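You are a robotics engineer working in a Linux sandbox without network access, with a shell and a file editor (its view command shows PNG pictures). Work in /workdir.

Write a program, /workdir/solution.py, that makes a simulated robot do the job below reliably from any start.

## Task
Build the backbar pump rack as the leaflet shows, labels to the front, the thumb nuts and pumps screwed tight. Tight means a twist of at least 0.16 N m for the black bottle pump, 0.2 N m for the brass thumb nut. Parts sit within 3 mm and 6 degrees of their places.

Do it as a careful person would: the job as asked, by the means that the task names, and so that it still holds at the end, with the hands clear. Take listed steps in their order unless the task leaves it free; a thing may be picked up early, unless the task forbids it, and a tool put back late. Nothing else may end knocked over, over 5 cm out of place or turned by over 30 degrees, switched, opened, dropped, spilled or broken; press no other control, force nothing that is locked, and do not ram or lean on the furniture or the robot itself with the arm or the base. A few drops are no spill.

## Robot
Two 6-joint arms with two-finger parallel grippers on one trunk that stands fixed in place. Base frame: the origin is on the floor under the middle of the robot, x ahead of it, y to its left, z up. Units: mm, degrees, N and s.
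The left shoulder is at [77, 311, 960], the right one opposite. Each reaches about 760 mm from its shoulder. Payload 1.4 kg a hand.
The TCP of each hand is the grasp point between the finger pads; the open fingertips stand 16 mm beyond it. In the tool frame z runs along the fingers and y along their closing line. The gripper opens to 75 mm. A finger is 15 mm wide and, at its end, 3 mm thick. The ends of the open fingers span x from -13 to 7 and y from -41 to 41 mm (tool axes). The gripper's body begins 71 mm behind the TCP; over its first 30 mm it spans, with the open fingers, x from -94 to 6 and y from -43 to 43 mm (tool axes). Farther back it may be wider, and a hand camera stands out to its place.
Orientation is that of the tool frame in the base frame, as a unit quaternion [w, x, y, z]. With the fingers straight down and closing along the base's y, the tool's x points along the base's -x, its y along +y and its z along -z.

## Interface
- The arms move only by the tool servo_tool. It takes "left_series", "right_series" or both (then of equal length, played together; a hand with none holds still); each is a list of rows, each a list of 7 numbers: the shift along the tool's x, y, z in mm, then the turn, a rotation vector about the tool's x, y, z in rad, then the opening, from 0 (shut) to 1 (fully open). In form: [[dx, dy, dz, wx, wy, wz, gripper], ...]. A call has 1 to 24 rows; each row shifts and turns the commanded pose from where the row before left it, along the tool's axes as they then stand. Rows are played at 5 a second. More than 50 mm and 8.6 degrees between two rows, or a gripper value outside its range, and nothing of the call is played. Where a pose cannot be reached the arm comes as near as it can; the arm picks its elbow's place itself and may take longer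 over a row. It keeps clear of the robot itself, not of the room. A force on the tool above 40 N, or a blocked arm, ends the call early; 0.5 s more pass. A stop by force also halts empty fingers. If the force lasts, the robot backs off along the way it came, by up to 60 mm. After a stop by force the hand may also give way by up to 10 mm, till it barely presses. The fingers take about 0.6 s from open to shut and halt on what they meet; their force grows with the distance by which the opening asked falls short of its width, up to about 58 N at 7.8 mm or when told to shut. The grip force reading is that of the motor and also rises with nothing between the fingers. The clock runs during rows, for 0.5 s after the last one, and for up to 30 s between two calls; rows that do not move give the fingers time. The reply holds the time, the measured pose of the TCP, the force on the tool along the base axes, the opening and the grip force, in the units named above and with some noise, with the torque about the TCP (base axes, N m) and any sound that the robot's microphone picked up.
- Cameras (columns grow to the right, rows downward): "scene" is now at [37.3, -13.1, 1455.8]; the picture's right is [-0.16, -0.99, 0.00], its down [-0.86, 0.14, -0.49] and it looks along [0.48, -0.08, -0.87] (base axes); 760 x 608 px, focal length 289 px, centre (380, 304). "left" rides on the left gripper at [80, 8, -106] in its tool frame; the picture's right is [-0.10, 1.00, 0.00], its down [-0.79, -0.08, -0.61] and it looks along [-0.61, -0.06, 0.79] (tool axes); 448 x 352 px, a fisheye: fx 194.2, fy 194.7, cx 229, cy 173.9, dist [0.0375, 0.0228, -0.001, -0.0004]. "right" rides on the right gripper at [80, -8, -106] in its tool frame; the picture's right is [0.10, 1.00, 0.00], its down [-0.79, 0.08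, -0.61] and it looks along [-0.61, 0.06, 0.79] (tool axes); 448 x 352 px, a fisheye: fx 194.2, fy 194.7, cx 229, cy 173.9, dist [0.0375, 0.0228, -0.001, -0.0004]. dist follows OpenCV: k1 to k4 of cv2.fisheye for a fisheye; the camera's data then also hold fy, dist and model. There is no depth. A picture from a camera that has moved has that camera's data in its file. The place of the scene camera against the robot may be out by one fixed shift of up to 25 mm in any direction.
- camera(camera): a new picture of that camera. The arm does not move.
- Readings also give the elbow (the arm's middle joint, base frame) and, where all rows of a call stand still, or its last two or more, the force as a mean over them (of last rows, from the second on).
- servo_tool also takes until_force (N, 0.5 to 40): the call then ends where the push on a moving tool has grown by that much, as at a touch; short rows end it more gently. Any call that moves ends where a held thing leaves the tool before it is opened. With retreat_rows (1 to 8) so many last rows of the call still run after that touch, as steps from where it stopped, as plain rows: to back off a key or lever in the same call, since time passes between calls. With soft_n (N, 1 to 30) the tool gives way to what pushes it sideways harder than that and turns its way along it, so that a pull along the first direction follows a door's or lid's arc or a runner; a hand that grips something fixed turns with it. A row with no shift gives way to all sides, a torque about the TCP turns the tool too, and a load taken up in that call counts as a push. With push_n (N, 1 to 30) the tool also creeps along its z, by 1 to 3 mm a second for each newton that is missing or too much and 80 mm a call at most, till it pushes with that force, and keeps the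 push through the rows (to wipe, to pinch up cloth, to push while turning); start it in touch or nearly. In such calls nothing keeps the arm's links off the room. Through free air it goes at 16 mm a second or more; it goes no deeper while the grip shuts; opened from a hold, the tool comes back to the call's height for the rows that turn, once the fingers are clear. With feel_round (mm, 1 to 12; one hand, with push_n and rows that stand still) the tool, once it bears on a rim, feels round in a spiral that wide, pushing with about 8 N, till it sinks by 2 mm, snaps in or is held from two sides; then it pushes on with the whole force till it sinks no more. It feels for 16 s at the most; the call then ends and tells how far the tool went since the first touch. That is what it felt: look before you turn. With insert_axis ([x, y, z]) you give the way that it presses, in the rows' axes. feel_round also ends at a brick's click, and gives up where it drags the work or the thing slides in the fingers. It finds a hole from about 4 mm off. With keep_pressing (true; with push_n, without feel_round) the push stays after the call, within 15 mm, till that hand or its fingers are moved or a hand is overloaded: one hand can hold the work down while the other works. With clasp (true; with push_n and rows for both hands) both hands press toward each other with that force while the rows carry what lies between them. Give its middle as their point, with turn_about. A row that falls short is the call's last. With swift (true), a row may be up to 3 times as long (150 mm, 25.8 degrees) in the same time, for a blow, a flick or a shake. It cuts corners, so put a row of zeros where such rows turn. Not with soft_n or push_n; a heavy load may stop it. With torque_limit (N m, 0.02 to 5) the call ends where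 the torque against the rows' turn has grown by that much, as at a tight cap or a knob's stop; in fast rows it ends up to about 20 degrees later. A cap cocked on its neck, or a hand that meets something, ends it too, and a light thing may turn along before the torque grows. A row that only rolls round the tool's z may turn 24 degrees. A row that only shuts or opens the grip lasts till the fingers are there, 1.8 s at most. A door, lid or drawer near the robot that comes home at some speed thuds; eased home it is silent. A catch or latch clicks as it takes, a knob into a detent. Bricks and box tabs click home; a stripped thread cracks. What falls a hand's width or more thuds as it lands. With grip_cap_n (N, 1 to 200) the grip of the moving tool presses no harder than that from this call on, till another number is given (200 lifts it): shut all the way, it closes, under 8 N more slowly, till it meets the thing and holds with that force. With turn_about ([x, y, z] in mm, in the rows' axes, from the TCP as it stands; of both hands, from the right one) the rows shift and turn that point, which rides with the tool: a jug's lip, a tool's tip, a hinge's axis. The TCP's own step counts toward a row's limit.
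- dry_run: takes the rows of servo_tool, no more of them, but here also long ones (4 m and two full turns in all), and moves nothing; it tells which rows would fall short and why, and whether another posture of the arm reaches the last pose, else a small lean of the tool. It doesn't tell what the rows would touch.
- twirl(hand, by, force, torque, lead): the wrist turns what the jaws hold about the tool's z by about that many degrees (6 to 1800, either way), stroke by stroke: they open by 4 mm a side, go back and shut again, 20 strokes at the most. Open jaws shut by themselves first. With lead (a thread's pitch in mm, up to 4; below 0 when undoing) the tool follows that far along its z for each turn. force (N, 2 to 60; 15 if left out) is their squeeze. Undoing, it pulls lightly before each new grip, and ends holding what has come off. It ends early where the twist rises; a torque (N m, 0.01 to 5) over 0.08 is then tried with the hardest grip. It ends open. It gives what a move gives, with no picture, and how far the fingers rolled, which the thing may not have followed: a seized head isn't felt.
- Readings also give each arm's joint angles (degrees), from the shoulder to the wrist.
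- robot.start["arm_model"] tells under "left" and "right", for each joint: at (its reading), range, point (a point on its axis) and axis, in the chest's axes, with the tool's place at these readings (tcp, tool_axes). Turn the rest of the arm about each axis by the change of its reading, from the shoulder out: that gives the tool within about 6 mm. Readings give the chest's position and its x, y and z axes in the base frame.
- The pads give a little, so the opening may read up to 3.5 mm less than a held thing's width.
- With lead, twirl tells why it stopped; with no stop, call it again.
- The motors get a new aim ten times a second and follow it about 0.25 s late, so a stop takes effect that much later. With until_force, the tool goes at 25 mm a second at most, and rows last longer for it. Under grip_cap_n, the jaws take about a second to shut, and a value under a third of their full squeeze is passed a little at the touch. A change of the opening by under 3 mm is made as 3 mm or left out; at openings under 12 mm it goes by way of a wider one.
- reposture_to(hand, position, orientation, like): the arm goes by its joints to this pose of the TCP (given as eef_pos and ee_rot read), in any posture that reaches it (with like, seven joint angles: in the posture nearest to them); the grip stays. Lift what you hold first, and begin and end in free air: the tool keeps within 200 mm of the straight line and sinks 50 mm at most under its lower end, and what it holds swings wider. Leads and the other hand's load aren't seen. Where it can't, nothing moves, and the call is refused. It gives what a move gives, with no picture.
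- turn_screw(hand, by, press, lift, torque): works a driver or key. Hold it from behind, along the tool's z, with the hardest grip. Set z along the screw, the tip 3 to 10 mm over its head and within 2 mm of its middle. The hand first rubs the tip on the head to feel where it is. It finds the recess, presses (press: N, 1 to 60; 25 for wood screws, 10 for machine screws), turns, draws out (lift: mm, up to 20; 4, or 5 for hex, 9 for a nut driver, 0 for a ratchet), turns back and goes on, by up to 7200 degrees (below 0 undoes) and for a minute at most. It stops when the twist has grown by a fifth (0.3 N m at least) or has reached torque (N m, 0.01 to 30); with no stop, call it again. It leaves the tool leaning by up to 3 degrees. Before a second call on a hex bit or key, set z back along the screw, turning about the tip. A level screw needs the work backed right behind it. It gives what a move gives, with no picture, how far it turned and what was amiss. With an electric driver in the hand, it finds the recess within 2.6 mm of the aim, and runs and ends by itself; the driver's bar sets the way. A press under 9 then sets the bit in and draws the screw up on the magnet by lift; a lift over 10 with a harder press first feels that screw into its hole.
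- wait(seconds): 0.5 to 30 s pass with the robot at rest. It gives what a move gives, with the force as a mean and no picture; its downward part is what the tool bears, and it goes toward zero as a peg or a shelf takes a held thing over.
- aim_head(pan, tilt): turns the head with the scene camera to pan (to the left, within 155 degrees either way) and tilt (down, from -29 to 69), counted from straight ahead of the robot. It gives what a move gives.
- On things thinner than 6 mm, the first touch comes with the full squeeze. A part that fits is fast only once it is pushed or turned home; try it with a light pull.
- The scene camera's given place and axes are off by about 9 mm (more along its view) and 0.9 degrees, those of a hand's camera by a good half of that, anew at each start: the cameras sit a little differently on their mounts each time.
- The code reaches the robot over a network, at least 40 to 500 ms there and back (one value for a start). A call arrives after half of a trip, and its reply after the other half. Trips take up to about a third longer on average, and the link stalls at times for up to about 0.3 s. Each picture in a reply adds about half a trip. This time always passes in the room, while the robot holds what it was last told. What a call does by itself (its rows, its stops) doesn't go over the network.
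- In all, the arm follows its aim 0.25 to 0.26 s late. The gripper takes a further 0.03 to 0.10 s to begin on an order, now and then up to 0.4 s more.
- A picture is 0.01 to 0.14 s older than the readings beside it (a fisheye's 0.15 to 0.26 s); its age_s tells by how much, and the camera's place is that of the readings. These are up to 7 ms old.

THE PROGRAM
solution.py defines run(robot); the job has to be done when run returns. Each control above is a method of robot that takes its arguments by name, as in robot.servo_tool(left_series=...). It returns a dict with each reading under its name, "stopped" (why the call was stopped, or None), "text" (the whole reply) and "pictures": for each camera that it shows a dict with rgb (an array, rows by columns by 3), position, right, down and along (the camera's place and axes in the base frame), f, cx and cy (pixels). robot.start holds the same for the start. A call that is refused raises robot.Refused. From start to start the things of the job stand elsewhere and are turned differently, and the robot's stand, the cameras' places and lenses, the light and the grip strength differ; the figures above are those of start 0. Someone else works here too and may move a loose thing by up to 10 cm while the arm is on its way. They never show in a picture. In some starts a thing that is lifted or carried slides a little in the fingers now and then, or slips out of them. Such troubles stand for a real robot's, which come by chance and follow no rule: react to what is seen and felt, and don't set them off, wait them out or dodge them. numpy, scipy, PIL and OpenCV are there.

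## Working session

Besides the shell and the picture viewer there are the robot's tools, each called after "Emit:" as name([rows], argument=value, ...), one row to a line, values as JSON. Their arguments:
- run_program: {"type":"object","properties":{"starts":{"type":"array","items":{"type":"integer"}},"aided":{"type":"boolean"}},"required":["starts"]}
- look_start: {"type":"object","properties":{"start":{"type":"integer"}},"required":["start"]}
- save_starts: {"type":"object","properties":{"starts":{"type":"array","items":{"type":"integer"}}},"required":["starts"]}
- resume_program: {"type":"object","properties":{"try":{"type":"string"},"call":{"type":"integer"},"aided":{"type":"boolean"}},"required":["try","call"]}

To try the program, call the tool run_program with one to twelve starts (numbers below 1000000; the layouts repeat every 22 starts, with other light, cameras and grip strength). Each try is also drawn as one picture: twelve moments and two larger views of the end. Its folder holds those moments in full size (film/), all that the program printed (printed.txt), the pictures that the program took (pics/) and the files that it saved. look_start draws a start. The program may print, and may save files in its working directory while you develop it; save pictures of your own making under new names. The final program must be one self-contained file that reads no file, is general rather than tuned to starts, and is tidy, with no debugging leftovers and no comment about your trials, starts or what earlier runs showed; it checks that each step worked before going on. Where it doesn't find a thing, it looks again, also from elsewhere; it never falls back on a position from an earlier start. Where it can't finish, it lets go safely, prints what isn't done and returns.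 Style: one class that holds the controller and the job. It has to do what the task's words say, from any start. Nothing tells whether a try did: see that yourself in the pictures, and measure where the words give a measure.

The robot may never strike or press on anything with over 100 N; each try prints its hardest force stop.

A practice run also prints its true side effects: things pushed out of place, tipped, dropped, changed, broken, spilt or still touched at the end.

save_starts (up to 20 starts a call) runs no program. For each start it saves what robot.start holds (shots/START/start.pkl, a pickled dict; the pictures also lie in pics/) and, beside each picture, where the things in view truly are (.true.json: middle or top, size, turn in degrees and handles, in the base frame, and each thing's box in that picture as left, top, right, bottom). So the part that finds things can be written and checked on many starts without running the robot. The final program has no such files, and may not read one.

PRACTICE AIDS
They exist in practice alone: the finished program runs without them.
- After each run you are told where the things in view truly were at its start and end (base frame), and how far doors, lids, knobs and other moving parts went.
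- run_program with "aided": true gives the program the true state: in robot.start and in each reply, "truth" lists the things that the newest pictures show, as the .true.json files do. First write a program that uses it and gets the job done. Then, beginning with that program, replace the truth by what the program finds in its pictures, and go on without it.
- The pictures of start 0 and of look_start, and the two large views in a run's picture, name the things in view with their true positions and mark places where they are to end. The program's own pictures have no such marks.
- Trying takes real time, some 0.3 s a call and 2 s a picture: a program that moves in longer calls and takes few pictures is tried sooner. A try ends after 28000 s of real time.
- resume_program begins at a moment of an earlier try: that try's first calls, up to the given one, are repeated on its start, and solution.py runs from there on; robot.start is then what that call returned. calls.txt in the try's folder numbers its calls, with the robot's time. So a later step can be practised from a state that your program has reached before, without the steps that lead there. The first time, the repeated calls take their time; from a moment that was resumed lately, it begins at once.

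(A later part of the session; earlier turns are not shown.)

```bash
cd /workdir; cat src/60_survey.py src/80_job.py; cat tools/devmix.py tools/full1.py
```

```text
    # -------------------------------------------------------------- finding things

    def reframe(self, pose, views):
        """Makes a pose the origin."""
        for hand in SIDE:
            self.base[hand] = inverse(pose) @ self.base[hand]
        for thing in list(views) + list(self.parts.values()):
            thing.pose = inverse(pose) @ thing.pose

    def others(self, *names):
        return [part for name, part in self.parts.items() if name not in names]

    def blockers(self, *names):
        """What may hide the named parts."""
        return self.others(*names) + [TABLE]

    def find(self, name, views, height=0.0, middle=(40, 0), reach=(280, 440), yaws=None):
        """Looks for a part that stands upright at a height, wherever no other part is."""
        shape, others = SHAPES[name.rstrip(" 123")], self.blockers(name)
        length, width = np.ptp(shape.skin, axis=0)[[1, 0]]
        yaws = np.arange(0, 180, 4 if length > 100 else 15 if length > 1.5 * width else 22.5) if yaws is None else yaws
        known = [part for part in others if part.shape.colour]
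        best, most = None, 0
        for score, pose in guesses(views, shape, height, known, middle, reach, yaws):
            part = Part(name, shape, pose)
            (share,), (count,), _ = fit([([part], pose, [3, 3, 1, 0, 0, 2 + 400 / length])], [part], views, others)
            core = apply(part.pose, template(shape)[0])
            free = all(depth_in(core, other.planes()) > -1 for other in known)
            if free and score > 0.08 and share > 0.18 and score * share > most:
                best, most = part, score * share
        if best is None:
            raise Trouble(f"the {name} is not in sight")
        self.parts[name] = best
        self.say("found", name, most, to_twist(best.pose))
        best.pose = flat_pose(*best.pose[:3, 3], wrap(yaw_of(best.pose), 180))
        if "bottle" in name or "pump" in name:
            self.find_turn(best, views, np.arange(0, 180 if "bottle" in name else 360, 22.5))
        return best

    def find_turn(self, part, views, turns):
        """Tries turns of a part about its axis, for its label or its nozzle, and keeps the best."""
        trials = [Part(part.name, part.shape, pose) for pose in part.pose @ turn(2, turns)]
        spread, others = [1, 1, 0.5, 0, 0, turns[1] / 3], self.blockers(part.name)
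        fits = [fit([([trial], trial.pose, spread)], [trial], views, others, 2) for trial in trials]
        score = [count[0] * share[0] for share, count, _ in fits]
        part.pose = trials[np.argmax(score)].pose

    def scene_view(self):
        view = View(self.robot.camera(camera="scene")["pictures"]["scene"])
        view.pose = self.base["left"] @ view.pose
        return view

    def set_support(self, name, carried, views):
        """Puts the stand or the holder under the row of three that it carries."""
        row = np.array([self.parts[n].pose[:2, 3] for n in carried])
        along = np.linalg.svd(row - row.mean(0))[2][0]
        pose = flat_pose(*row.mean(0), 0, wrap(np.degrees(np.arctan2(along[1], along[0])) - 90 * (name == "holder"), 180))
        self.parts[name] = Part(name, SHAPES[name], pose)

    def survey(self):
        for hand in SIDE:
            self.swing(hand, PARKED)
            self.resync(hand)
        scene = self.scene_view()
        score, pose = guesses([scene], SHAPES["rack"], 0, [], (500, 0), (300, 600), np.arange(-60, 61, 5), 1, 6)[0]
        self.reframe(pose, [])
        tours = {hand: self.take_tour(hand) for hand in SIDE}
        for hand in SIDE:
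            self.find_mount(hand, tours[hand])
        views = tours["left"] + tours["right"]
        self.calibrate(views)
        self.find_all(views)

    def find_all(self, views):
        rack = Part("rack", SHAPES["rack"], guesses(views, SHAPES["rack"], 0, [], (0, 0), (70, 70), np.arange(-12, 13, 2), 1)[0][1])
        for spread in ([5, 5, 7, 0.5, 0.7, 1.5], [1, 1, 1, 0.5, 0.5, 0.5]):
            share = fit([([rack], rack.pose, spread)], [rack], views)[0][0]
        self.say("rack", share)
        if share < 0.4:
            raise Trouble("the rack is not in sight")
        self.parts = {"rack": rack}
        self.reframe(rack.pose, views)
        self.find("leaflet", views, 0, (150, 0), (60, 120), np.arange(-12, 13, 3))
        pumps, tags = [f"pump {n}" for n in (1, 2, 3)], [f"{colour} tag" for colour in COLOURS]
        for name in pumps:
            self.find(name, views, STAND_TOP, yaws=np.arange(0, 360, 45))
        self.set_support("stand", pumps, views)
        for colour in COLOURS:
            self.find(f"{colour} bottle", views, yaws=np.arange(0, 90, 22.5))
        keeper = self.find("keeper", views, REST_TOP)
        self.parts["rest"] = Part("rest", SHAPES["rest"], keeper.pose @ shift(z=-REST_TOP))
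        for name in ("pan", "grate"):
            self.find(name, views)
        for name in tags:
            self.find(name, views, HOLDER_FLOOR)
        self.set_support("holder", tags, views)
        holder = self.parts["holder"]
        fit([([holder], holder.pose, [2, 2, 0.5, 0, 0, 1.5])], [holder], views, self.blockers("holder"))
        for name in tags:
            slot = np.round(apply(inverse(holder.pose), self.parts[name].pose[:3, 3])[1] / PITCH)
            self.parts[name].pose = holder.pose @ shift(0, slot * PITCH, HOLDER_FLOOR)
        for name in ("nut 1", "nut 2"):
            self.find(name, views, yaws=[0])
        for name, part in self.parts.items():
            if name not in ("rest", "rack", *tags):
                fit([([part], part.pose, [1.5, 1.5, 1, 0, 0, 2])], [part], views, self.blockers(name))

    def say(self, *words):
        pass

    # -------------------------------------------------------------- the job

    def fetch(self, names, goals):
        """Picks one of some like parts up by a grip that suits a goal, if need be after standing it elsewhere first."""
        how, parts = HANDLING[kind_of(names[0])], [self.parts[name] for name in names]
        plan = self.plan(parts, goals, how)
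        relay = how.stands and (plan is None or plan.worth < 0) and self.plan_relay(parts, goals, how, plan)
        if relay:
            first, spot = relay
            self.take(first)
            self.set_down(first.hand, spot)
            plan = self.plan([self.parts[first.name]], goals, how)
        if plan is None:
            raise Trouble(f"no grip takes the {names[0]} to its place")
        self.take(plan)
        return plan

    def plan_relay(self, parts, goals, how, direct):
        """A plan that takes one of the parts to a free spot from which it gets to a goal more easily, and that spot."""
        flat, best, top = copy.copy(how), None, direct.worth + 5 if direct else -np.inf
        flat.depth, flat.torque = 0, None
        spots = [self.parts["rack"].pose @ shift(PAN_X, y, BASE_TOP) for y in (-45, 0, 45)] + self.vacated
        for part, spot in itertools.product(parts, spots):
            poses = spot @ turn(2, np.arange(0, 360, 45))
            poses = poses[clearance([Part("load", part.shape, shift(z=6))], poses, self.others(part.name), floor=False) > 5]
            first = self.plan([part], poses, flat)
            second = first and self.plan([Part(part.name, part.shape, poses[first.goal])], goals, how)
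            if second and second.worth + min(first.worth, 0) / 4 > top:
                best, top = (first, poses[first.goal]), second.worth + min(first.worth, 0) / 4
        return best

    def build(self, names, host, seats):
        """One step of the leaflet; after a trouble the hands are freed and the table is looked over before the next try."""
        name = None
        for attempt in range(6):
            try:
                if attempt:
                    self.recover()
                if name is None:
                    plan = self.fetch([n for n in names if n not in self.built], self.parts[host].pose @ seats)
                    source = self.held[plan.hand].source
                    self.put(plan.hand, host, seats[plan.goal])
                    self.check_seat(plan.hand, plan.name, host, seats[0])
                    name = plan.name
                    self.vacated += [shift(*source[:2, 3])] * ("bottle" in name)
                if HANDLING[kind_of(name)].torque:
                    self.screw(name, host, seats[0])
                self.built.append(name)
                return name
            except Trouble as trouble:
                self.say("TROUBLE", trouble)
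                self.mark(f"trouble {names[0]} {attempt}")
                last = trouble
        raise last

    def free_hand(self, hand):
        """Puts back what the hand still holds, and parks it."""
        held = self.held[hand]
        if held and self.gap(hand) > max(held.width - 4.5, 0.4):
            self.glide(hand, shift(z=20 + HANDLING[kind_of(held.name)].tail) @ self.tool(hand), 6)
            self.set_down(hand, held.source)
        elif np.abs(self.joints(hand) - PARKED).max() > 6:
            if held:
                self.parts[held.name], self.held[hand] = Part(held.name, held.shape, self.carried(hand)), None
                self.lost.add(held.name)
            if self.opening[hand] == 0:
                self.set_opening(hand, self.gap(hand) + 12)
            if clearance(self.riding(hand), [self.tool(hand)], self.obstacles(hand))[0] < 12:
                self.withdraw(hand)
        self.opening[hand] = self.gap(hand)
        self.park(hand)

    def recover(self):
        for hand in SIDE:
            self.free_hand(hand)
        views = [view for hand in SIDE for view in self.take_tour(hand)]
        if not self.match(self.built, views, (3, 3, 1, 0.1, 0.1, 1)):
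            raise Trouble("the rack is not where it was")
        for name in [n for n in self.parts if n not in self.built and any(kind in n for kind in HANDLING)]:
            part = self.parts[name]
            if name in self.lost or not self.match([name], views, (2, 2, 1, 0.2, 0.2, 2)):
                self.find(name, views, 0 if name in self.lost else part.pose[2, 3])
                self.lost.discard(name)



import pickle, time, traceback, os, glob
np.set_printoptions(precision=2, suppress=True, linewidth=170)
class Spy:
    """dev only: records every call"""
    def __init__(s, robot):
        s.r=robot; s.start=robot.start; s.Refused=robot.Refused; s.n=0; s.calls=[]; s.truth=robot.start.get('truth'); s.t=0
    def __getattr__(s, name):
        def f(**kw):
            r=getattr(s.r,name)(**kw); s.n+=1
            if r.get('truth'): s.truth=r['truth']
            s.t=r.get('time_s',s.t)
            s.calls.append((s.n,name,kw,{k:v for k,v in r.items() if k not in('pictures','text','truth')}))
            extra=[l[:200] for l in r['text'].split('\n') if name!='camera' and l.strip() and not l.startswith(('time_s','left_','right_','chest','head pan')) and 'joints allow' not in l]
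            if r.get('stopped') or extra: log('   [call',s.n,'stopped:',r.get('stopped'),extra,']')
            return r
        return f
LOG=[None];T0=time.time()
def log(*a):
    if LOG[0] is None: LOG[0]=open('log.txt','w')
    print(*[x.round(2) if isinstance(x,np.ndarray) else round(float(x),2) if isinstance(x,(float,np.floating)) else x for x in a],file=LOG[0],flush=True)
def slim(v):
    return {k:(cv2.imencode('.png',x)[1] if k=='rgb' else copy.deepcopy(x)) for k,x in v.__dict__.items()}
def fat(d):
    v=View.__new__(View);v.__dict__.update(d);v.rgb=cv2.imdecode(d['rgb'],1);return v
class Dev(RackBuilder):
    def __init__(s, robot):
        s.views=[]; s.marks={}; s.drives=[]; s.live=[]; spy=Spy(robot)
        if 'left' not in (spy.start.get('pictures') or {}) or 'right' not in spy.start['pictures']:
            old=pickle.load(open('/workdir/shots/0/start.pkl','rb'));spy.start={**old,**spy.start,'pictures':old['pictures']}
        super().__init__(spy)
    def look(s, *a, **k):
        v=super().look(*a, **k); s.note(v); return v
    def note(s,v):
        v.call=s.robot.n; v.truth=s.robot.truth; s.views.append(slim(v)); s.live.append(v) if not s.parts else None
    def note_drive(s,hand,path,run,side,free):
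        s.drives.append((s.robot.n,hand,s.read_joints(hand),s.trailing(hand),run,side,free,s.friction[hand].band.copy(),np.array(path),s.joints(hand),s.held[hand] and s.held[hand].name))
    def say(s,*w): log('%d %.0f'%(s.robot.n,s.robot.t),*w)
    def mark(s,name,/,**k):
        s.marks[name]=(s.robot.n,s.getstate(),k);log('MARK',name,'call',s.robot.n)
    def restore(s,run,name):
        L=pickle.load(open(f'/workdir/runs/{run}/log.pkl','rb'));n,S,k=L['marks'][name];s.setstate(S);s.robot.n=n;return k
    def true(s,name):
        return [t for t in s.robot.truth if name in t['name']]
    PEEK=False
    def truly(s,name):
        if not (s.robot.truth and s.PEEK): return ''
        h=next((h for h in SIDE if s.held[h]),None) or max(SIDE,key=lambda h:np.abs(s.joints(h)-PARKED).max())
        s.look(h);return s.tru(name)
    MID={'nut':(0,0,6.3),'pump':(-5.6,0,-27),'bottle':(0,0,61.3),'keeper':(0,0,2.3),'pan':(0,0,7.8),'grate':(0,0,12.3),'tag':(0,0,18),'rack':(0,0,61)}
    def pick(s,name,pose):
        w=name.split();key={'nut':'thumb nut','pump':'bottle pump','keeper':'keeper','rack':'pump rack','pan':'drip pan'}.get(w[0],w[0]);kind=w[-1]
        T=[t for t in s.true(key) if kind.isdigit() or kind in t['name']]
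        at=apply(inverse(s.base['left']),pose[:3,3])
        return min(T,key=lambda t:np.linalg.norm(t['centre']-at)) if T else None
    def where(s,name):
        h=next((h for h in SIDE if s.held[h] and s.held[h].name==name),None)
        return s.carried(h) if h else s.parts[name].pose
    def tru(s,name):
        if not s.robot.truth: return ''
        t=s.pick(name,s.where(name));return t and '<%d %d %d y%d t%d>'%(*t['centre'],t['yaw'],t['tilt'])
    def judge(s,hand):
        """true minus estimated place of the held part against the rack"""
        if not (s.robot.truth and s.held[hand]): return
        n=s.held[hand].name;t=s.pick(n,s.carried(hand));r=s.pick('rack',s.parts['rack'].pose)
        if not(t and r): return
        R=flat_pose(*(r['centre']-61*Z),r['yaw']+90);e=inverse(s.parts['rack'].pose)@s.carried(hand)
        log('   ERR',n,(apply(inverse(R),t['centre'])-apply(e,s.MID[kind_of(n)])).round(1),'tilt',t['tilt'],round(lean_of(e),1),'az',round(wrap(yaw_of(s.tool(hand))+180)),'rack',r['centre'],r['yaw'])
    def save(s):
        pickle.dump(dict(views=[slim(v) for v in s.live]+s.views[len(s.live):],drives=s.drives,calls=s.robot.calls,state=s.getstate(),marks=s.marks),open('log.pkl','wb'))
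    def getstate(s):
        st={k:x for k,x in s.__dict__.items() if k not in('robot','reply','views','live','drives','marks','parts','held')}
        st['tried']=[tuple(p) for p in s.tried]
        st['friction']={h:f.__dict__ for h,f in s.friction.items()}
        enc=lambda p:p and {**p.__dict__,'shape':next(k for k,x in SHAPES.items() if x is p.shape)}
        return copy.deepcopy((st,{k:enc(p) for k,p in s.parts.items()},{k:enc(p) for k,p in s.held.items()},{k:x for k,x in s.reply.items() if k not in('pictures','text')}))
    def setstate(s,S):
        def dec(d):
            if not d: return None
            p=Part.__new__(Part);p.__dict__.update(d);p.shape=SHAPES[d['shape']];return p
        s.built=['rack'];fr=s.friction;s.__dict__.update(S[0]);[fr[h].__dict__.update(f) for h,f in S[0].get('friction',{}).items()];s.friction=fr;s.tried=[Plan(*p) for p in S[0].get('tried',[])];s.parts={k:dec(d) for k,d in S[1].items() if k!='table'};s.held={k:dec(d) for k,d in S[2].items()};s.reply=S[3]
import resource,re
def START():
    import json
    T=json.load(open('/workdir/tools/starts.json'));k=min(T,key=lambda k:np.linalg.norm(np.subtract(T[k],FIRST[0])))
    return int(k) if np.linalg.norm(np.subtract(T[k],FIRST[0]))<2 else -1
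FIRST=[None]
def run(robot):
    FIRST[0]=robot.start['left_eef_pos']
    d=Dev(robot)
    try: job(d)
    finally: d.save(); log('cpu',time.process_time(),'robot',d.robot.t,'calls',d.robot.n,'rss',resource.getrusage(0).ru_maxrss//1000,'wall',time.time()-T0)
SUB={0:range(4),5:(3,4),1:(2,3,5,6),2:(0,1,2,3),7:range(9,14),3:(0,3,4,8)}
REVERSE=(5,1,3)
def after_tight(d,hand,name,poses):
    if START() not in REVERSE: return
    d.follow(hand,poses[:7]);d.settle(hand,poses[6],PAD,1.5);d.set_opening(hand,0,grip_cap_n=58);part=d.parts[name]
    C=shift(*part.pose[:3,3]);T=inverse(C)@d.tool(hand)
    for a in [*range(0,43,3),*range(39,-1,-3)]:
        d.follow(hand,[C@turn(2,a)@T],free=False);log('REV',a,round(wrap(yaw_of(d.tool(hand))-yaw_of(T))),d.reply[f'{hand}_wrist_torque'][2],d.gap(hand),d.tru(name))
    d.relax(hand);d.set_opening(hand,d.free_opening(name))
Dev.after_tight=after_tight
def job(d):
    d.survey();d.mark('surveyed')
    for k,(names,host,seats) in enumerate(assembly_steps()):
        if k not in SUB.get(START(),range(99)): continue
        if host not in d.built: continue
        log('=== STEP',k,names);d.mark(f'step {k}')
        try:
            name=d.build(names,host,seats)
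            log('DONE',name,to_twist(inverse(d.parts[host].pose@seats[0])@d.parts[name].pose),d.tru(name),d.tru(host))
        except Trouble as t:
            log('FAILED',t);return
        except Exception:
            log(traceback.format_exc());raise
    for h in SIDE: d.park(h)
```

```bash
cd /workdir; cat src/70_handling.py
```

```text
    # -------------------------------------------------------------- keeping track

    def match(self, names, views, spread, carried=()):
        """Moves parts together to where the views show them; tells whether they were seen there.

        All but the first may also shift a little by themselves.
        """
        trials, views = [copy_of(self.parts[name]) for name in names], [copy.copy(view) for view in views]
        loose = ([(trials, trials[0].pose, spread)] + [([trial], trial.pose, PLAY) for trial in trials[1:]]
                 + [([view], shift(*view.pose[:3, 3]), JITTER) for view in views if len(views) > 1])
        share, count, doubt = fit(loose, trials, views, self.blockers(*names) + list(carried))
        self.say("match", names[0], len(views), share, count.sum(), to_twist(inverse(self.parts[names[0]].pose) @ trials[0].pose), doubt[:3])
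        seen = share @ count > 0.3 * count.sum() and count.sum() > 5
        for trial in trials * bool(seen):
            self.parts[trial.name].pose = trial.pose
        return seen

    def confirm(self, name, views, spread):
        """Locates a part from some views, of which the last one has to show it by itself."""
        if not (self.match([name], views[-1:], spread * np.array([2, 2, 0.5, 0.1, 0.1, 2]))
                and self.match([name], views, (1.5, 1.5, 0.5, 0.1, 0.1, 1.5))):
            raise Trouble(f"the {name} is not where it was")

    def carried(self, hand):
        return self.tool(hand) @ self.held[hand].pose

    def check_grip(self, hand, view):
        """Sees how the held part sits in the fingers; it slides down and swings more readily than it shifts."""
        held, tool = self.held[hand], view.pose @ inverse(view.mount)
        frame, trials = flat_pose(*apply(tool, PAD), yaw_of(tool)), []
        for spread in ((0.4, 0.4, 2, 0.6, 2.5, 0.6), (2, 0.6, 6, 2, 10, 2)):
            trial = Part(held.name, held.shape, tool @ held.taken)
            (share,), (count,), doubt = fit([([trial], frame, spread)], [trial], [view], self.blockers())
            self.say("in hand", held.name, share, count, to_twist(inverse(frame) @ trial.pose @ inverse(tool @ held.taken) @ frame), doubt, self.gap(hand))
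            trials.append((share - 0.08 * len(trials), trial))
            if share > 0.42:
                break
        share, trial = max(trials, key=lambda pair: pair[0])
        if share < 0.25:
            raise Trouble(f"the {held.name} is not in the fingers as it was")
        held.pose = inverse(tool) @ trial.pose
        if trial is not trials[0][1]:
            held.taken = held.pose

    def sight(self, hand, host):
        """Looks at the held part, at the rack and at the part of it that is worked on."""
        view, carried = self.look(hand), []
        if self.held[hand]:
            self.check_grip(hand, view)
            carried = [Part("load", self.held[hand].shape, self.carried(hand))]
        if not any(self.match(self.built, [view], scale * np.array([1.2, 1.2, 0.6, 0.12, 0.12, 0.4]), carried) for scale in (1, 4)):
            raise Trouble("the rack is not where it was")
        if host != "rack":
            self.match([host], [view], (0.6, 0.6, 0.2, 0.2, 0.2, 0.7), carried)
        self.judge(hand)
        return view

    def viewpoints(self, hand, name, pose):
        """Tool poses from which to see a part: high above it, then on either side of the line of sight at a pose."""
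        spot, others = apply(pose, PAD), self.obstacles(hand)
        azimuth, tilt, distance = grid(ROUND[::2], (10, 25, 40, 55), (55, 90, 130, 190)).T
        poses = shift(*spot) @ pointing(azimuth, tilt) @ shift(z=-distance)
        joints, spare = self.reach(hand, poses)
        eyes, ahead = apply(poses, self.mount[hand][:3, 3]), unit(spot - apply(pose, self.mount[hand][:3, 3]))
        across, height = np.cross(ahead, unit(spot - eyes)), np.minimum(poses[:, 2, 3], eyes[:, 2] - 20)
        ease = -np.abs(joints - self.reach(hand, pose)[0]).max(1) / 180 - np.abs(joints[:, 4] - 90) ** 3 / 2e6
        worth = ease + 170 * np.linalg.norm(across, axis=1) / np.linalg.norm(spot - eyes, axis=1)
        planes = np.concatenate([p.planes(3) for p in others if p.name != name])

        def best(worth, allowed):
            return list(itertools.islice((i for i in np.argsort(-worth) if allowed[i] and spare[i] > 8
                                          and not hidden(spot[None], eyes[i], planes, own=True)[0]
                                          and clearance(self.riding(hand), poses[[i]], others)[0] > 18
                                          and self.arm_gap(hand, joints[i], others) > 10), 1))

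        sides = sorted(best(worth, across[:, 2] > 0.25) + best(worth, across[:, 2] < -0.25),
                       key=lambda i: np.abs(joints[i] - self.joints(hand)).max())
        return poses[best(ease + np.minimum(height, 160) / 40 - distance / 200, height > 80) + sides]

    # -------------------------------------------------------------- taking

    def plan(self, parts, goals, how):
        """The best way, of those not tried in vain, by which one of some like parts gets to one of the goal poses."""
        options = []
        for part, hand, (k, goal) in itertools.product(parts, SIDE, enumerate(goals)):
            take, put = part.pose @ how.grips, goal @ shift(z=how.depth if how.torque else 0) @ how.grips
            last = goal @ flat_pose(0, 0, how.depth - 3, -45) @ how.grips if how.torque else put
            poses = np.stack([take, shift(z=15) @ take @ shift(z=-25), shift(z=how.lift) @ take, last, last @ shift(z=-30),
                              shift(z=how.depth + how.tail + 18) @ goal @ how.grips, put], 1)
            joints, spare = self.reach(hand, poses)
            ease = (-10 * np.exp(-spare[:, [0, 3, 6]].min(1).clip(0) / 30) - 4 * np.exp(-spare.min(1).clip(0) / 8)
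                    - how.penalties - lean_of(goal) / 3 - np.abs(joints[..., 4] - 90).max(1) ** 3 / 1e5)
            for tried in self.tried:
                if tried.name == part.name and tried.hand == hand:
                    ease -= 5 * np.exp(-np.abs(how.grips[:, :3, 2] - tried.grip[:3, 2]).sum(1) / 0.5)
            options += [(ease[i], part, hand, k, i, poses[i], joints[i]) for i in np.flatnonzero(spare.min(1) > 2)]
        best, top = None, -np.inf
        for ease, part, hand, k, i, poses, joints in sorted(options, key=lambda o: -o[0]):
            if ease + 10 <= top:
                break
            others = self.others(part.name)
            gripper = Part("gripper", gripper_shape(round(how.widths[i] + how.play), 2), np.eye(4))
            planes = np.concatenate([p.planes() for p in others])
            ease -= 3 * sum(hidden(apply(pose, [PAD]), apply(pose, self.mount[hand][:3, 3]), planes, own=True)[0] for pose in poses[[0, 6]])
            if ease + 10 <= top:
                continue
            room = min(10, *clearance([gripper], shift(z=7) @ poses, others), *(self.arm_gap(hand, q, others) for q in joints[[0, 3]]))
            if (room > 1 and ease + room > top and clearance([gripper], poses[[0, 1, 3, 4]], others).min() > 0.5
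                    and self.can_close(Part(part.name, part.shape, inverse(how.grips[i])), how.widths[i])):
                best, top = Plan(part.name, hand, how.grips[i], how.widths[i], k, ease + room), ease + room
                self.report = np.array([top, room, self.reach(hand, poses)[1].min(), self.reach(hand, poses[[0, 6]])[1].min()])
        return best

    @staticmethod
    def can_close(held, width):
        return clearance([Part("gripper", gripper_shape(round(width + 4)), np.eye(4))], [np.eye(4)], [held], floor=False)[0] > 0.5

    def use(self, hand):
        """Parks the other hand, out of this one's way."""
        for other in SIDE:
            if other != hand and np.abs(self.joints(other) - PARKED).max() > 6:
                self.park(other)

    def take(self, plan):
        """Picks a part up."""
        name, hand, grip, width = plan[:4]
        part, how, views = self.parts[name], HANDLING[kind_of(name)], []
        self.say("plan", name, hand, self.report, yaw_of(part.pose @ grip @ turn(2, 180)), 180 - lean_of(grip), width)
        self.use(hand)
        self.opening[hand] = width + how.play
        for pose in self.viewpoints(hand, name, part.pose @ grip):
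            self.travel(hand, pose)
            views.append(self.look(hand))
            self.confirm(name, views, 1.5 if len(views) == 1 else 1)
        self.travel(hand, shift(z=15) @ part.pose @ grip @ shift(z=-25))
        self.glide(hand, shift(z=13) @ part.pose @ grip, 8)
        self.confirm(name, views[-2:] + [self.look(hand)], 1)
        self.tried.append(plan)
        self.settle(hand, part.pose @ grip, PAD, 1.5, hover=10)
        self.say("neared", self.settle(hand, part.pose @ grip, PAD, 1.2))
        seat = inverse(self.tool(hand)) @ part.pose
        self.set_opening(hand, 0, grip_cap_n=how.force)
        self.say("closed", self.gap(hand), self.reply[f"{hand}_finger_force"])
        if not max(width - 4.5, 0.4) < self.gap(hand) < width + 3:
            raise Trouble(f"the fingers missed the {name}")
        held = self.held[hand] = Part(name, part.shape, shift(y=-apply(seat @ grip, PAD)[1]) @ seat)
        held.taken, held.source, held.width = held.pose, part.pose, width
        del self.parts[name]
        self.friction[hand].forget(0.2)
        self.glide(hand, shift(z=how.lift) @ self.tool(hand), 8)
        self.check_grip(hand, self.look(hand))

    # -------------------------------------------------------------- putting

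    def move_part(self, hand, pose, step=3, **options):
        self.glide(hand, pose @ inverse(self.held[hand].pose), step, **options)

    def hover(self, hand, pose, enough):
        """Brings the held part to where a dip takes it to a pose."""
        held = self.held[hand]
        length = np.ptp(held.shape.skin[:, 1])
        return self.settle(hand, pose @ inverse(held.pose), held.pose[:3, 3], enough, 9, length * (length > 40))

    def enter(self, hand, host, seat):
        """Feels for the mouth of its place with the held part, touch by touch, till the part goes in."""
        held = self.held[hand]
        how = HANDLING[kind_of(held.name)]
        for touch, spot in enumerate(landing_spots(how.slack)):
            offset = shift(*apply(turn(2, yaw_of(self.tool(hand)) + 180), np.r_[spot, how.depth]))
            self.hover(hand, offset @ self.parts[host].pose @ seat, 1.5 * how.slack)
            self.sight(hand, host)
            error = self.hover(hand, offset @ self.parts[host].pose @ seat, 0.45 * how.slack)
            if touch == 0:
                self.mark(f"{held.name} hovers", hand=hand, host=host, seat=seat)
            goal = self.parts[host].pose @ seat
            self.dip(hand, held.pose[:3, 3], (self.carried(hand) - goal)[2, 3] - how.depth + 5.5)
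            at = (self.carried(hand) - goal)[:3, 3] - how.depth * Z
            self.say("touched", touch, spot, error, apply(turn(2, -yaw_of(self.tool(hand)) + 180), at), self.trailing(hand), self.truly(held.name))
            if at[2] < -1.2 + 0.12 * touch and np.linalg.norm(at[:2]) < 4 + how.slack + 0.1 * touch:
                if self.take_thread(hand) if how.torque else self.lower(hand, goal):
                    return
            self.dip(hand, held.pose[:3, 3], (self.carried(hand) - goal)[2, 3] - how.depth - 11)
        raise Trouble(f"the {held.name} doesn't go in")

    def take_thread(self, hand):
        """Twists the held part, and tries by a light pull whether its thread has taken."""
        start = self.carried(hand)
        self.follow(hand, shift(z=-2) @ start @ turn(2, np.arange(-5, -46, -5.0)) @ inverse(self.held[hand].pose), free=False)
        twisted = self.carried(hand)
        self.say("twisted", (twisted - start)[:3, 3], self.truly(self.held[hand].name))
        if np.linalg.norm((twisted - start)[:2, 3]) < 4.5:
            self.move_part(hand, shift(z=11) @ twisted, 3.5, free=False)
            rise = (self.carried(hand) - twisted)[2, 3]
            self.say("pulled", rise, self.reply[f"{hand}_ft_force"])
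            if rise < 2.2:
                return True
        self.move_part(hand, shift(z=12) @ self.carried(hand), 4)
        self.move_part(hand, shift(z=14) @ start)
        return False

    def lower(self, hand, goal):
        """Lowers the held part from the mouth of its place; tells whether it gets to its seat."""
        for _ in range(6):
            now = self.carried(hand)
            height = max(now[2, 3] - goal[2, 3] - 9, -3)
            self.move_part(hand, shift(*(now - goal)[:2, 3] / 2, height) @ goal, 2, free=False)
            left = (self.carried(hand) - goal)[2, 3]
            self.say("lowered", height, to_twist(inverse(goal) @ self.carried(hand)), self.trailing(hand))
            if left < 1.2 or left > now[2, 3] - goal[2, 3] - 1.5:
                break
        return left < 2.8

    def relax(self, hand):
        """Takes the push or pull off what the hand is on, so that it doesn't spring away when it opens."""
        self.drive(hand, [self.joints(hand)], free=False)

    def let_go(self, hand):
        held = self.held[hand]
        self.relax(hand)
        self.parts[held.name], self.held[hand] = Part(held.name, held.shape, self.carried(hand)), None
        self.set_opening(hand, held.width + HANDLING[kind_of(held.name)].play)
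        self.friction[hand].forget(0.2)
        self.withdraw(hand)

    def withdraw(self, hand):
        self.glide(hand, shift(z=6) @ self.tool(hand) @ shift(z=-30), 8)

    def put(self, hand, host, seat):
        """Carries the held part to a seat on the host, and sets it in."""
        how = HANDLING[kind_of(self.held[hand].name)]

        def over(height):
            return shift(z=how.depth + height) @ self.parts[host].pose @ seat @ inverse(self.held[hand].pose)

        self.travel(hand, over(how.tail + 12 if how.tail else 24))
        self.sight(hand, host)
        for height in (how.tail + 6, how.tail - 20, 12) if how.tail else (12,):
            self.glide(hand, over(height), 6)
        self.enter(hand, host, seat)
        self.let_go(hand)

    def check_seat(self, hand, name, host, seat):
        """Looks whether a part that was let go sits in its place."""
        part, how = self.parts[name], HANDLING[kind_of(name)]
        view = self.sight(hand, host)
        goal = self.parts[host].pose @ seat
        yaw = yaw_of(inverse(goal) @ part.pose)
        part.pose = goal @ (flat_pose(0, 0, how.depth - 3, yaw) if how.torque else turn(2, 180 * round(yaw / 180)))
        before = part.pose
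        seen = self.match([name], [view], (0.7, 0.7, 1.5, 0.7, 0.7, 3 if how.torque else 0.7))
        off = to_twist(inverse(before) @ part.pose)
        if not seen or np.linalg.norm(off[:3]) > 3 or lean_of(part.pose) > 4:
            raise Trouble(f"the {name} doesn't sit in its place")

    def set_down(self, hand, pose):
        """Stands the held part on the table or on its support."""
        how = HANDLING[kind_of(self.held[hand].name)]
        self.travel(hand, shift(z=how.lift + 4) @ pose @ inverse(self.held[hand].pose))
        self.check_grip(hand, self.look(hand))
        self.hover(hand, shift(z=how.lift - 14) @ pose, 1)
        self.lower(hand, pose)
        self.let_go(hand)

    # -------------------------------------------------------------- screwing

    def free_opening(self, name):
        """The opening at which the fingers pass all round a part."""
        return round(2 * np.linalg.norm(self.parts[name].shape.skin[:, :2], axis=1).max() + 10)

    def sweep(self, name, seat):
        """The hand and the grips, from first to last, of the widest clockwise stroke round a seat."""
        how, others = HANDLING[kind_of(name)], self.others(name)
        gripper = Part("gripper", gripper_shape(self.free_opening(name), 3), np.eye(4))
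        best, top = None, 2.5
        for hand, row in itertools.product(SIDE, range(2, len(TILTS))):
            poses = seat @ how.grips[row::len(TILTS)][::-1]
            joints, spare = self.reach(hand, np.stack([poses, shift(z=15) @ poses], 1))
            good = (spare.min(1) > 6) & (np.abs(joints[:, 0, 4] - 90) < 68)
            if good.sum() > top:
                good[good] = clearance([gripper], shift(z=3) @ poses[good], others) > 2.5
                good[good] = [self.arm_gap(hand, q, others) > 3 for q in joints[good, 0]]
                runs = ndimage.label(good)[0]
                run = np.flatnonzero(good & (runs == np.argmax(np.bincount(runs, good))))
                run = run[max(len(run) - 19, 0) // 2:][:19]
                worth = len(run) - 3 * np.exp(-spare[run, 0].min(initial=99) / 30) - row / 10
                if worth > top:
                    best, top = (hand, inverse(seat) @ poses[run]), worth
        if best is None:
            raise Trouble(f"no room to turn the {name}")
        return best

    def twist(self, hand, path, how):
        """Grips and turns along a path; tells whether the twist has reached the part's torque."""
        path = self.reach(hand, path)[0]
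        try:
            self.drive(hand, np.r_[[self.joints(hand)], path], free=False, openings=0, grip_cap_n=how.force, torque_limit=how.torque)
        except Stopped as stop:
            if "torque" in str(stop):
                return True
            if "left the tool" not in str(stop):
                raise
        self.say("turned", (self.tool(hand) - self.tool(hand, path[-1]))[:3, 3], self.trailing(hand), self.reply[f"{hand}_wrist_torque"], self.reply[f"{hand}_ft_force"], self.gap(hand))
        return False

    def screw(self, name, host, seat):
        """Turns a part that has taken its thread, stroke by stroke, till it is tight."""
        part, how = self.parts[name], HANDLING[kind_of(name)]
        hand, grips = self.sweep(name, shift(*(self.parts[host].pose @ seat)[:3, 3]))
        self.say("sweep", hand, len(grips), wrap(yaw_of(grips[0]) + 180), 180 - lean_of(grips[0]))
        self.use(hand)
        opening = self.opening[hand] = self.free_opening(name)

        def stroke():
            axis = (self.parts[host].pose @ seat)[:3, 3]
            poses = shift(*axis[:2], max(axis[2], part.pose[2, 3] - 0.5)) @ grips
            first = next(i for i, pose in enumerate(poses)
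                         if i == len(poses) - 3 or self.can_close(Part(name, part.shape, inverse(pose) @ part.pose), how.widths[0]))
            return poses[first:]

        def height():
            view = self.sight(hand, host)
            part.pose = flat_pose(*(self.parts[host].pose @ seat)[:2, 3], part.pose[2, 3], yaw_of(part.pose))
            if not self.match([name], [view], (0.3, 0.3, 1, 0, 0, 12 if stops else 6)):
                raise Trouble(f"the {name} is not on its thread")
            return (part.pose - self.parts[host].pose @ seat)[2, 3]

        self.travel(hand, stroke()[0] @ shift(z=-32))
        self.glide(hand, stroke()[0], 5)
        stops = 0
        for count in range(int(1.5 * how.depth / how.pitch * 48 / (len(grips) - 2)) + 6):
            if (how.tail or stops or count % 3 == 0) and height() > 1.8:
                stops = 0
            if stops == 2:
                self.mark(f"{name} tight", hand=hand, grips=grips, seat=seat, host=host)
                self.after_tight(hand, name, stroke())
                return self.withdraw(hand)
            poses = stroke()
            self.say("stroke", count, len(poses), (self.tool(hand) - poses[0])[:3, 3], (part.pose - self.parts[host].pose @ seat)[2, 3], yaw_of(part.pose), self.tru(name), self.tru("rack"))
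            self.settle(hand, poses[0], PAD, 2.5)
            before = self.tool(hand)
            start = before @ shift(y=apply(inverse(before) @ poses[0], PAD)[1])
            sink = np.linspace(0, -how.pitch * len(poses) / 48, len(poses))
            stopped = self.twist(hand, shift(z=sink) @ poses @ inverse(poses[0]) @ start, how)
            turned = wrap(yaw_of(self.tool(hand) @ inverse(before)))
            self.say("stroke turned", turned, stopped)
            if not stops:
                part.pose = part.pose @ flat_pose(0, 0, turned / 360 * how.pitch, turned)
            stops += stopped
            back = stroke()[::-1]
            back = back[np.argmin(np.abs(wrap(np.array([yaw_of(p) for p in back]) - yaw_of(self.tool(hand))))):]
            back = self.reach(hand, back[np.unique(np.r_[np.arange(len(back) - 2, 0, -2), len(back) - 1])])[0]
            path = np.r_[[self.joints(hand)] * 2, back]
            self.drive(hand, path, openings=np.r_[self.opening[hand], np.full(len(path) - 1, opening)], swift=True)
        raise Trouble(f"the {name} doesn't get tight")

    def mark(self, name, **values):
        pass

    def truly(self, name):
        pass

    def judge(self, hand):
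        pass

    def after_tight(self, *a):
        pass
```

```bash
cd /workdir; ls runs | tail -20; ls v | head -50; cat tools/t4.py tools/load.py tools/o1.py tools/fr11.py; cat tools/lay.py; cd tools; python3 lay.py | head -60
```

```text
028_start0
028_start1
028_start2
028_start3
028_start4
028_start5
028_start6
028_start7
029_start1
029_start2
030_start1
031_start1
031_start2
031_start5
032_start0
032_start1
032_start2
032_start3
032_start5
032_start7
011_start0.pkl
011_start18.pkl
011_start5.pkl
D.pkl
P.pkl
a.png
all.pkl
d_bottle.png
d_grate.png
d_keeper.png
d_nut.png
d_pan.png
d_pump.png
d_rack.png
d_tag.png
m0.png
m1.png
views010.pkl
views1.pkl
views13.pkl
from p1 import *
for s in map(int,sys.argv[1:]):
    d,F=layout(s);out=[];t=time.time();d.mount={h:shift(80,0,-106) for h in SIDE};d.built=['rack'];d.tried=[];d.vacated=[]
    A=assembly_steps()
    import os
    for names,host,seats in [A[i] for i in eval(os.environ.get('ORD','range(14)'))]:
        names=[n for n in names if n not in d.built and n in d.parts]
        if not names or host not in d.built: out.append('?');continue
        how=HANDLING[kind_of(names[0])];parts=[d.parts[n] for n in names];goals=d.parts[host].pose@seats
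        p=d.plan(parts,goals,how);tag=''
        if how.stands and (p is None or p.worth<0):
            r=d.plan_relay(parts,goals,how,p)
            if r: d.parts[r[0].name].pose=r[1];p=d.plan([d.parts[r[0].name]],goals,how);tag='RELAY%d,%d:'%tuple(r[1][:2,3])
        if p:
            name=p.name;P=goals[p.goal]@p.grip
            out.append(tag+'%s%d/%d(%d,%d,%d)'%(p.hand[0],round(np.degrees(np.arctan2(P[1,2],P[0,2]))),round(180-lean_of(P)),p.worth,d.report[1],d.report[3])+('y%d r%d'%(P[1,3],lean_of(seats[p.goal])) if name in('keeper','pan') else '')+('w%d'%p.width if name in ('pan','green tag') else ''))
        else: name=names[0];out.append('--'+name)
        if 'bottle' in name: d.vacated.append(shift(*d.parts[name].pose[:2,3]))
        d.parts[name].pose=goals[0];d.built.append(name)
        if how.torque:
            try: h,g=d.sweep(name,shift(*goals[0][:3,3]));out[-1]+='S%s%d/%d'%(h[0],len(g),round(180-lean_of(g[0])))
            except Trouble: out[-1]+='S--'
    print(s,int(F[0,3]),' '.join(out),round(time.time()-t),flush=True)
import pickle,glob,sys
from lib import *
np.set_printoptions(precision=2,suppress=True,linewidth=170)
def load(run):
    if not run.startswith('/'): run=(glob.glob(f'/workdir/runs/{run}') or sorted(glob.glob(f'/workdir/runs/{run}*')))[-1]
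    L=pickle.load(open(run+'/log.pkl','rb'));V=[]
    for d in L['views']:
        v=View.__new__(View);v.__dict__.update(d);v.rgb=cv2.imdecode(d['rgb'],1);v.layers={};V.append(v)
    L['views']=V;return L
from show import *
exec(open('devmix.py').read())
def dev(L,mark=None):
    d=Dev.__new__(Dev);d.friction={h:Friction() for h in SIDE};d.setstate(L['marks'][mark][1] if mark else L['state']);return d
def over(v,parts,at,span=80,size=450,g=.7,draw=True):
    im,pj=pin(v,at,size=size,span=span);im=gamma(im,g)
    if draw:
      for p in parts:
        i,P,*_=contour(p,v,parts);dots(im,pj,P,(255,0,0),1.2)
    return im
import pickle,glob,sys
from lib import *
np.set_printoptions(precision=2,suppress=True,linewidth=200,floatmode='fixed',sign=' ')
for r in sorted(glob.glob('/workdir/runs/%s*'%sys.argv[1])):
    L=pickle.load(open(r+'/log.pkl','rb'));D=L['drives']
    for h in SIDE:
        for load in ('none','bottle','keeper'):
            X_=[d for d in D if d[1]==h and d[6] and (load in (d[10] or 'none')) and d[0]>42]
            if len(X_)<12: continue
            s=''
            for j in range(6):
                for sg in (1,-1):
                    t=[d[3][j] for d in X_ if sg*d[4][j]>.9 and sg*d[5][j]>.8]
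                    s+=('%5.2f/%.2f '%(np.median(t),1.48*np.median(np.abs(t-np.median(t)))) if len(t)>2 else ' '*11)
                s+='|'
            print(r[-2:],h[0],load[0],s)
import json,glob,pickle
import numpy as np
def things(s):
    out={}
    for c in ['scene','left','right']:
        for x in json.load(open(f'/workdir/shots/{s}/pics/000_{c}.true.json'))['things']:
            if 'size' in x: out[(x['name'],tuple(x['centre']))]=x
    return list(out.values())
if __name__=='__main__':
  for s in range(24):
    T=things(s)
    d=pickle.load(open(f'/workdir/shots/{s}/start.pkl','rb'))
    def f(k): return ' '.join('(%d,%d,%d)'%(x['centre'][0],x['centre'][1],x['yaw']) for x in T if k in x['name'])
    print(s,'z',T[0]['foot_top_z'],'chest',d['chest position'],'f',d['pictures']['scene']['f'],d['pictures']['left']['f'],'rack',f('rack'),'pumps',f('bottle pump')[:14],'B',f('backbar'))
    print('      tags',f('purple name'),'keep',f('keeper'),'pan',f('pan'),'grate',f('grate'),'nuts',f('nut'))
0 z [740.0, 863.0] chest [0.2, 0.1, 960.1] f 289.1 194.2 rack  pumps (479,248,-90)  B (518,163,148) (572,326,-89) (749,290,25)
      tags (405,32,-95) keep (549,-238,-1) pan (632,-324,3) grate (608,-409,-10) nuts (400,-163,-78) (444,-368,-118)
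1 z [740.0, 863.0] chest [0.0, 0.1, 960.1] f 283.5 194.2 rack  pumps (379,248,-90)  B (544,145,-5) (641,284,-100) (446,326,-152)
      tags (352,23,-97) keep (421,-215,-2) pan (566,-313,2) grate (507,-420,-7) nuts (301,-325,-99) (356,-314,-72)
2 z [740.0, 863.0] chest [-0.0, 0.1, 960.1] f 338.7 194.2 rack  pumps (429,298,-90)  B (727,324,-167) (469,212,139) (586,205,84)
      tags (386,82,-85) keep (503,-169,-1) pan (533,-271,-165) grate (554,-381,171) nuts (341,-253,-73) (356,-375,-72)
3 z [740.0, 863.0] chest [-0.1, -0.1, 960.0] f 351.3 194.2 rack  pumps (429,298,-90)  B (731,281,-17) (348,343,-158) (653,270,-155)
      tags (378,24,-71) keep (502,-180,-5) pan (515,-383,177) grate (550,-306,-2) nuts (349,-248,33) (377,-360,-100)
4 z [740.0, 863.0] chest [0.1, 0.0, 960.1] f 286.7 194.2 rack  pumps (429,348,-90)  B (459,258,33) (459,436,-47) (375,207,-12)
      tags (389,25,-78) keep (498,-133,0) pan (527,-207,1) grate (545,-304,-163) nuts (350,-249,-39) (372,-312,-111)
5 z [740.0, 863.0] chest [-0.2, -0.2, 960.1] f 394.3 194.2 rack  pumps (479,248,-90)  B (591,315,39) (755,265,76) (507,165,-54)
      tags (425,-14,-108) keep (550,-222,-3) pan (598,-299,-1) grate (571,-411,-29) nuts (455,-287,-85) (439,-372,-103)
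6 z [740.0, 863.0] chest [-0.2, 0.0, 959.9] f 325.6 194.2 rack  pumps (429,348,-90)  B (360,403,101) (566,260,-131) (529,426,48)
      tags (402,33,-90) keep (495,-136,1) pan (535,-227,-2) grate (640,-299,179) nuts (371,-198,-80) (354,-301,132)
7 z [740.0, 863.0] chest [-0.0, -0.1, 960.0] f 375.6 194.2 rack  pumps (479,348,-90)  B (512,245,-6) (740,381,-129) (411,222,-129)
      tags (433,49,-103) keep (531,-126,-5) pan (575,-200,2) grate (591,-307,20) nuts (436,-187,-97) (429,-301,-80)
8 z [740.0, 863.0] chest [-0.1, 0.1, 960.1] f 325.6 194.2 rack  pumps (429,298,-90)  B (562,200,-99) (581,376,179) (414,219,-129)
      tags (394,52,-100) keep (498,-166,5) pan (580,-245,1) grate (518,-364,-23) nuts (396,-233,-88) (367,-323,-63)
9 z [740.0, 863.0] chest [-0.1, -0.1, 960.0] f 314.8 194.2 rack  pumps (429,198,-90)  B (534,273,-83) (432,279,-171) (493,108,176)
      tags (357,-47,-93) keep (509,-273,-5) pan (522,-373,-3) grate (512,-469,163) nuts (368,-335,-83) (384,-389,107)
10 z [740.0, 863.0] chest [-0.0, 0.3, 959.9] f 344.4 194.2 rack  pumps (429,198,-90)  B (748,210,41) (353,212,-78) (519,124,-158)
      tags (369,33,-101) keep (470,-276,7) pan (425,-484,179) grate (527,-393,177) nuts (349,-364,-81) (360,-422,-78)
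11 z [740.0, 863.0] chest [0.1, 0.1, 960.1] f 300.0 194.2 rack  pumps (429,298,-90)  B (721,352,5) (373,232,80) (549,218,-94)
      tags (379,34,-95) keep (502,-186,1) pan (578,-277,-7) grate (540,-364,6) nuts (382,-126,63) (437,-270,-118)
12 z [740.0, 863.0] chest [-0.0, -0.1, 960.1] f 294.3 194.2 rack  pumps (379,348,-90)  B (662,368,113) (304,422,61) (347,213,163)
      tags (346,48,-89) keep (467,-127,-7) pan (509,-344,-6) grate (507,-252,-6) nuts (292,-115,21) (344,-269,-55)
13 z [740.0, 863.0] chest [-0.2, -0.1, 960.0] f 343.3 194.2 rack (524,15,-90) pumps (429,298,-90)  B (581,200,-176) (753,249,-90) (356,267,14)
      tags (378,48,-81) keep (511,-185,2) pan (549,-311,-170) grate (559,-389,-180) nuts (345,-233,2) (399,-274,-88)
14 z [740.0, 863.0] chest [-0.0, -0.2, 960.0] f 329.0 194.2 rack  pumps (429,298,-90)  B (466,207,-9) (715,301,113) (380,232,73)
      tags (364,46,-102) keep (454,-184,1) pan (530,-260,1) grate (511,-330,-1) nuts (393,-270,151) (361,-322,-102)
15 z [740.0, 863.0] chest [0.1, 0.2, 959.9] f 293.3 194.2 rack  pumps (379,348,-90)  B (331,429,-5) (407,430,-135) (667,410,-57)
      tags (301,26,-85) keep (435,-134,2) pan (583,-218,4) grate (454,-300,178) nuts (449,-235,111) (361,-226,-82)
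16 z [740.0, 863.0] chest [0.0, 0.1, 960.0] f 316.1 194.2 rack  pumps (379,348,-90)  B (514,430,11) (604,343,55) (317,288,-98)
      tags (343,79,-86) keep (440,-119,-1) pan (473,-224,0) grate (518,-309,4) nuts (329,-187,-64) (285,-184,-87)
17 z [740.0, 863.0] chest [0.1, -0.0, 960.0] f 377.1 194.2 rack  pumps (429,248,-90)  B (583,177,-85) (663,290,-178) (355,264,-76)
      tags (386,25,-96) keep (509,-238,1) pan (530,-303,0) grate (547,-389,-15) nuts (369,-180,-119) (419,-388,-94)
18 z [740.0, 863.0] chest [-0.1, -0.0, 959.9] f 362.1 194.2 rack  pumps (620,-128,-135 B (676,-77,-148) (664,-308,-120) (524,-146,-10)
      tags (408,-282,-149) keep (346,-510,-44) pan (272,-609,-19) grate (189,-693,140) nuts (197,-498,-149) (143,-480,-151)
19 z [740.0, 863.0] chest [0.0, -0.0, 960.0] f 362.4 194.2 rack  pumps (429,398,-90)  B (369,326,-84) (571,299,-115) (595,465,-82)
      tags (367,119,-88) keep (511,-62,-1) pan (544,-142,-9) grate (523,-239,7) nuts (384,-142,130) (382,-211,167)
20 z [740.0, 863.0] chest [-0.2, 0.0, 960.1] f 315.7 194.2 rack  pumps (429,398,-90)  B (474,313,58) (520,482,161) (692,420,-9)
      tags (365,104,-93) keep (500,-72,3) pan (644,-149,-177) grate (633,-231,6) nuts (400,-149,-141) (446,-275,35)
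21 z [740.0, 863.0] chest [0.1, -0.2, 960.1] f 389.2 194.2 rack  pumps (429,198,-90)  B (595,276,6) (516,114,-28) (596,119,66)
      tags (412,28,-92) keep (459,-263,0) pan (549,-378,-3) grate (503,-485,159) nuts (409,-325,45) (357,-434,60)
22 z [740.0, 863.0] chest [-0.1, -0.1, 959.9] f 317.4 194.2 rack  pumps (479,248,-90)  B (518,163,148) (572,326,-89) (749,290,25)
      tags (405,32,-95) keep (549,-238,-1) pan (632,-324,3) grate (608,-409,-10) nuts (400,-163,-78) (444,-368,-118)
23 z [740.0, 863.0] chest [-0.0, 0.2, 960.1] f 311.0 194.2 rack  pumps (379,248,-90)  B (544,145,-5) (641,284,-100) (446,326,-152)
      tags (352,23,-97) keep (421,-215,-2) pan (566,-313,2) grate (507,-420,-7) nuts (301,-325,-99) (356,-314,-72)
```

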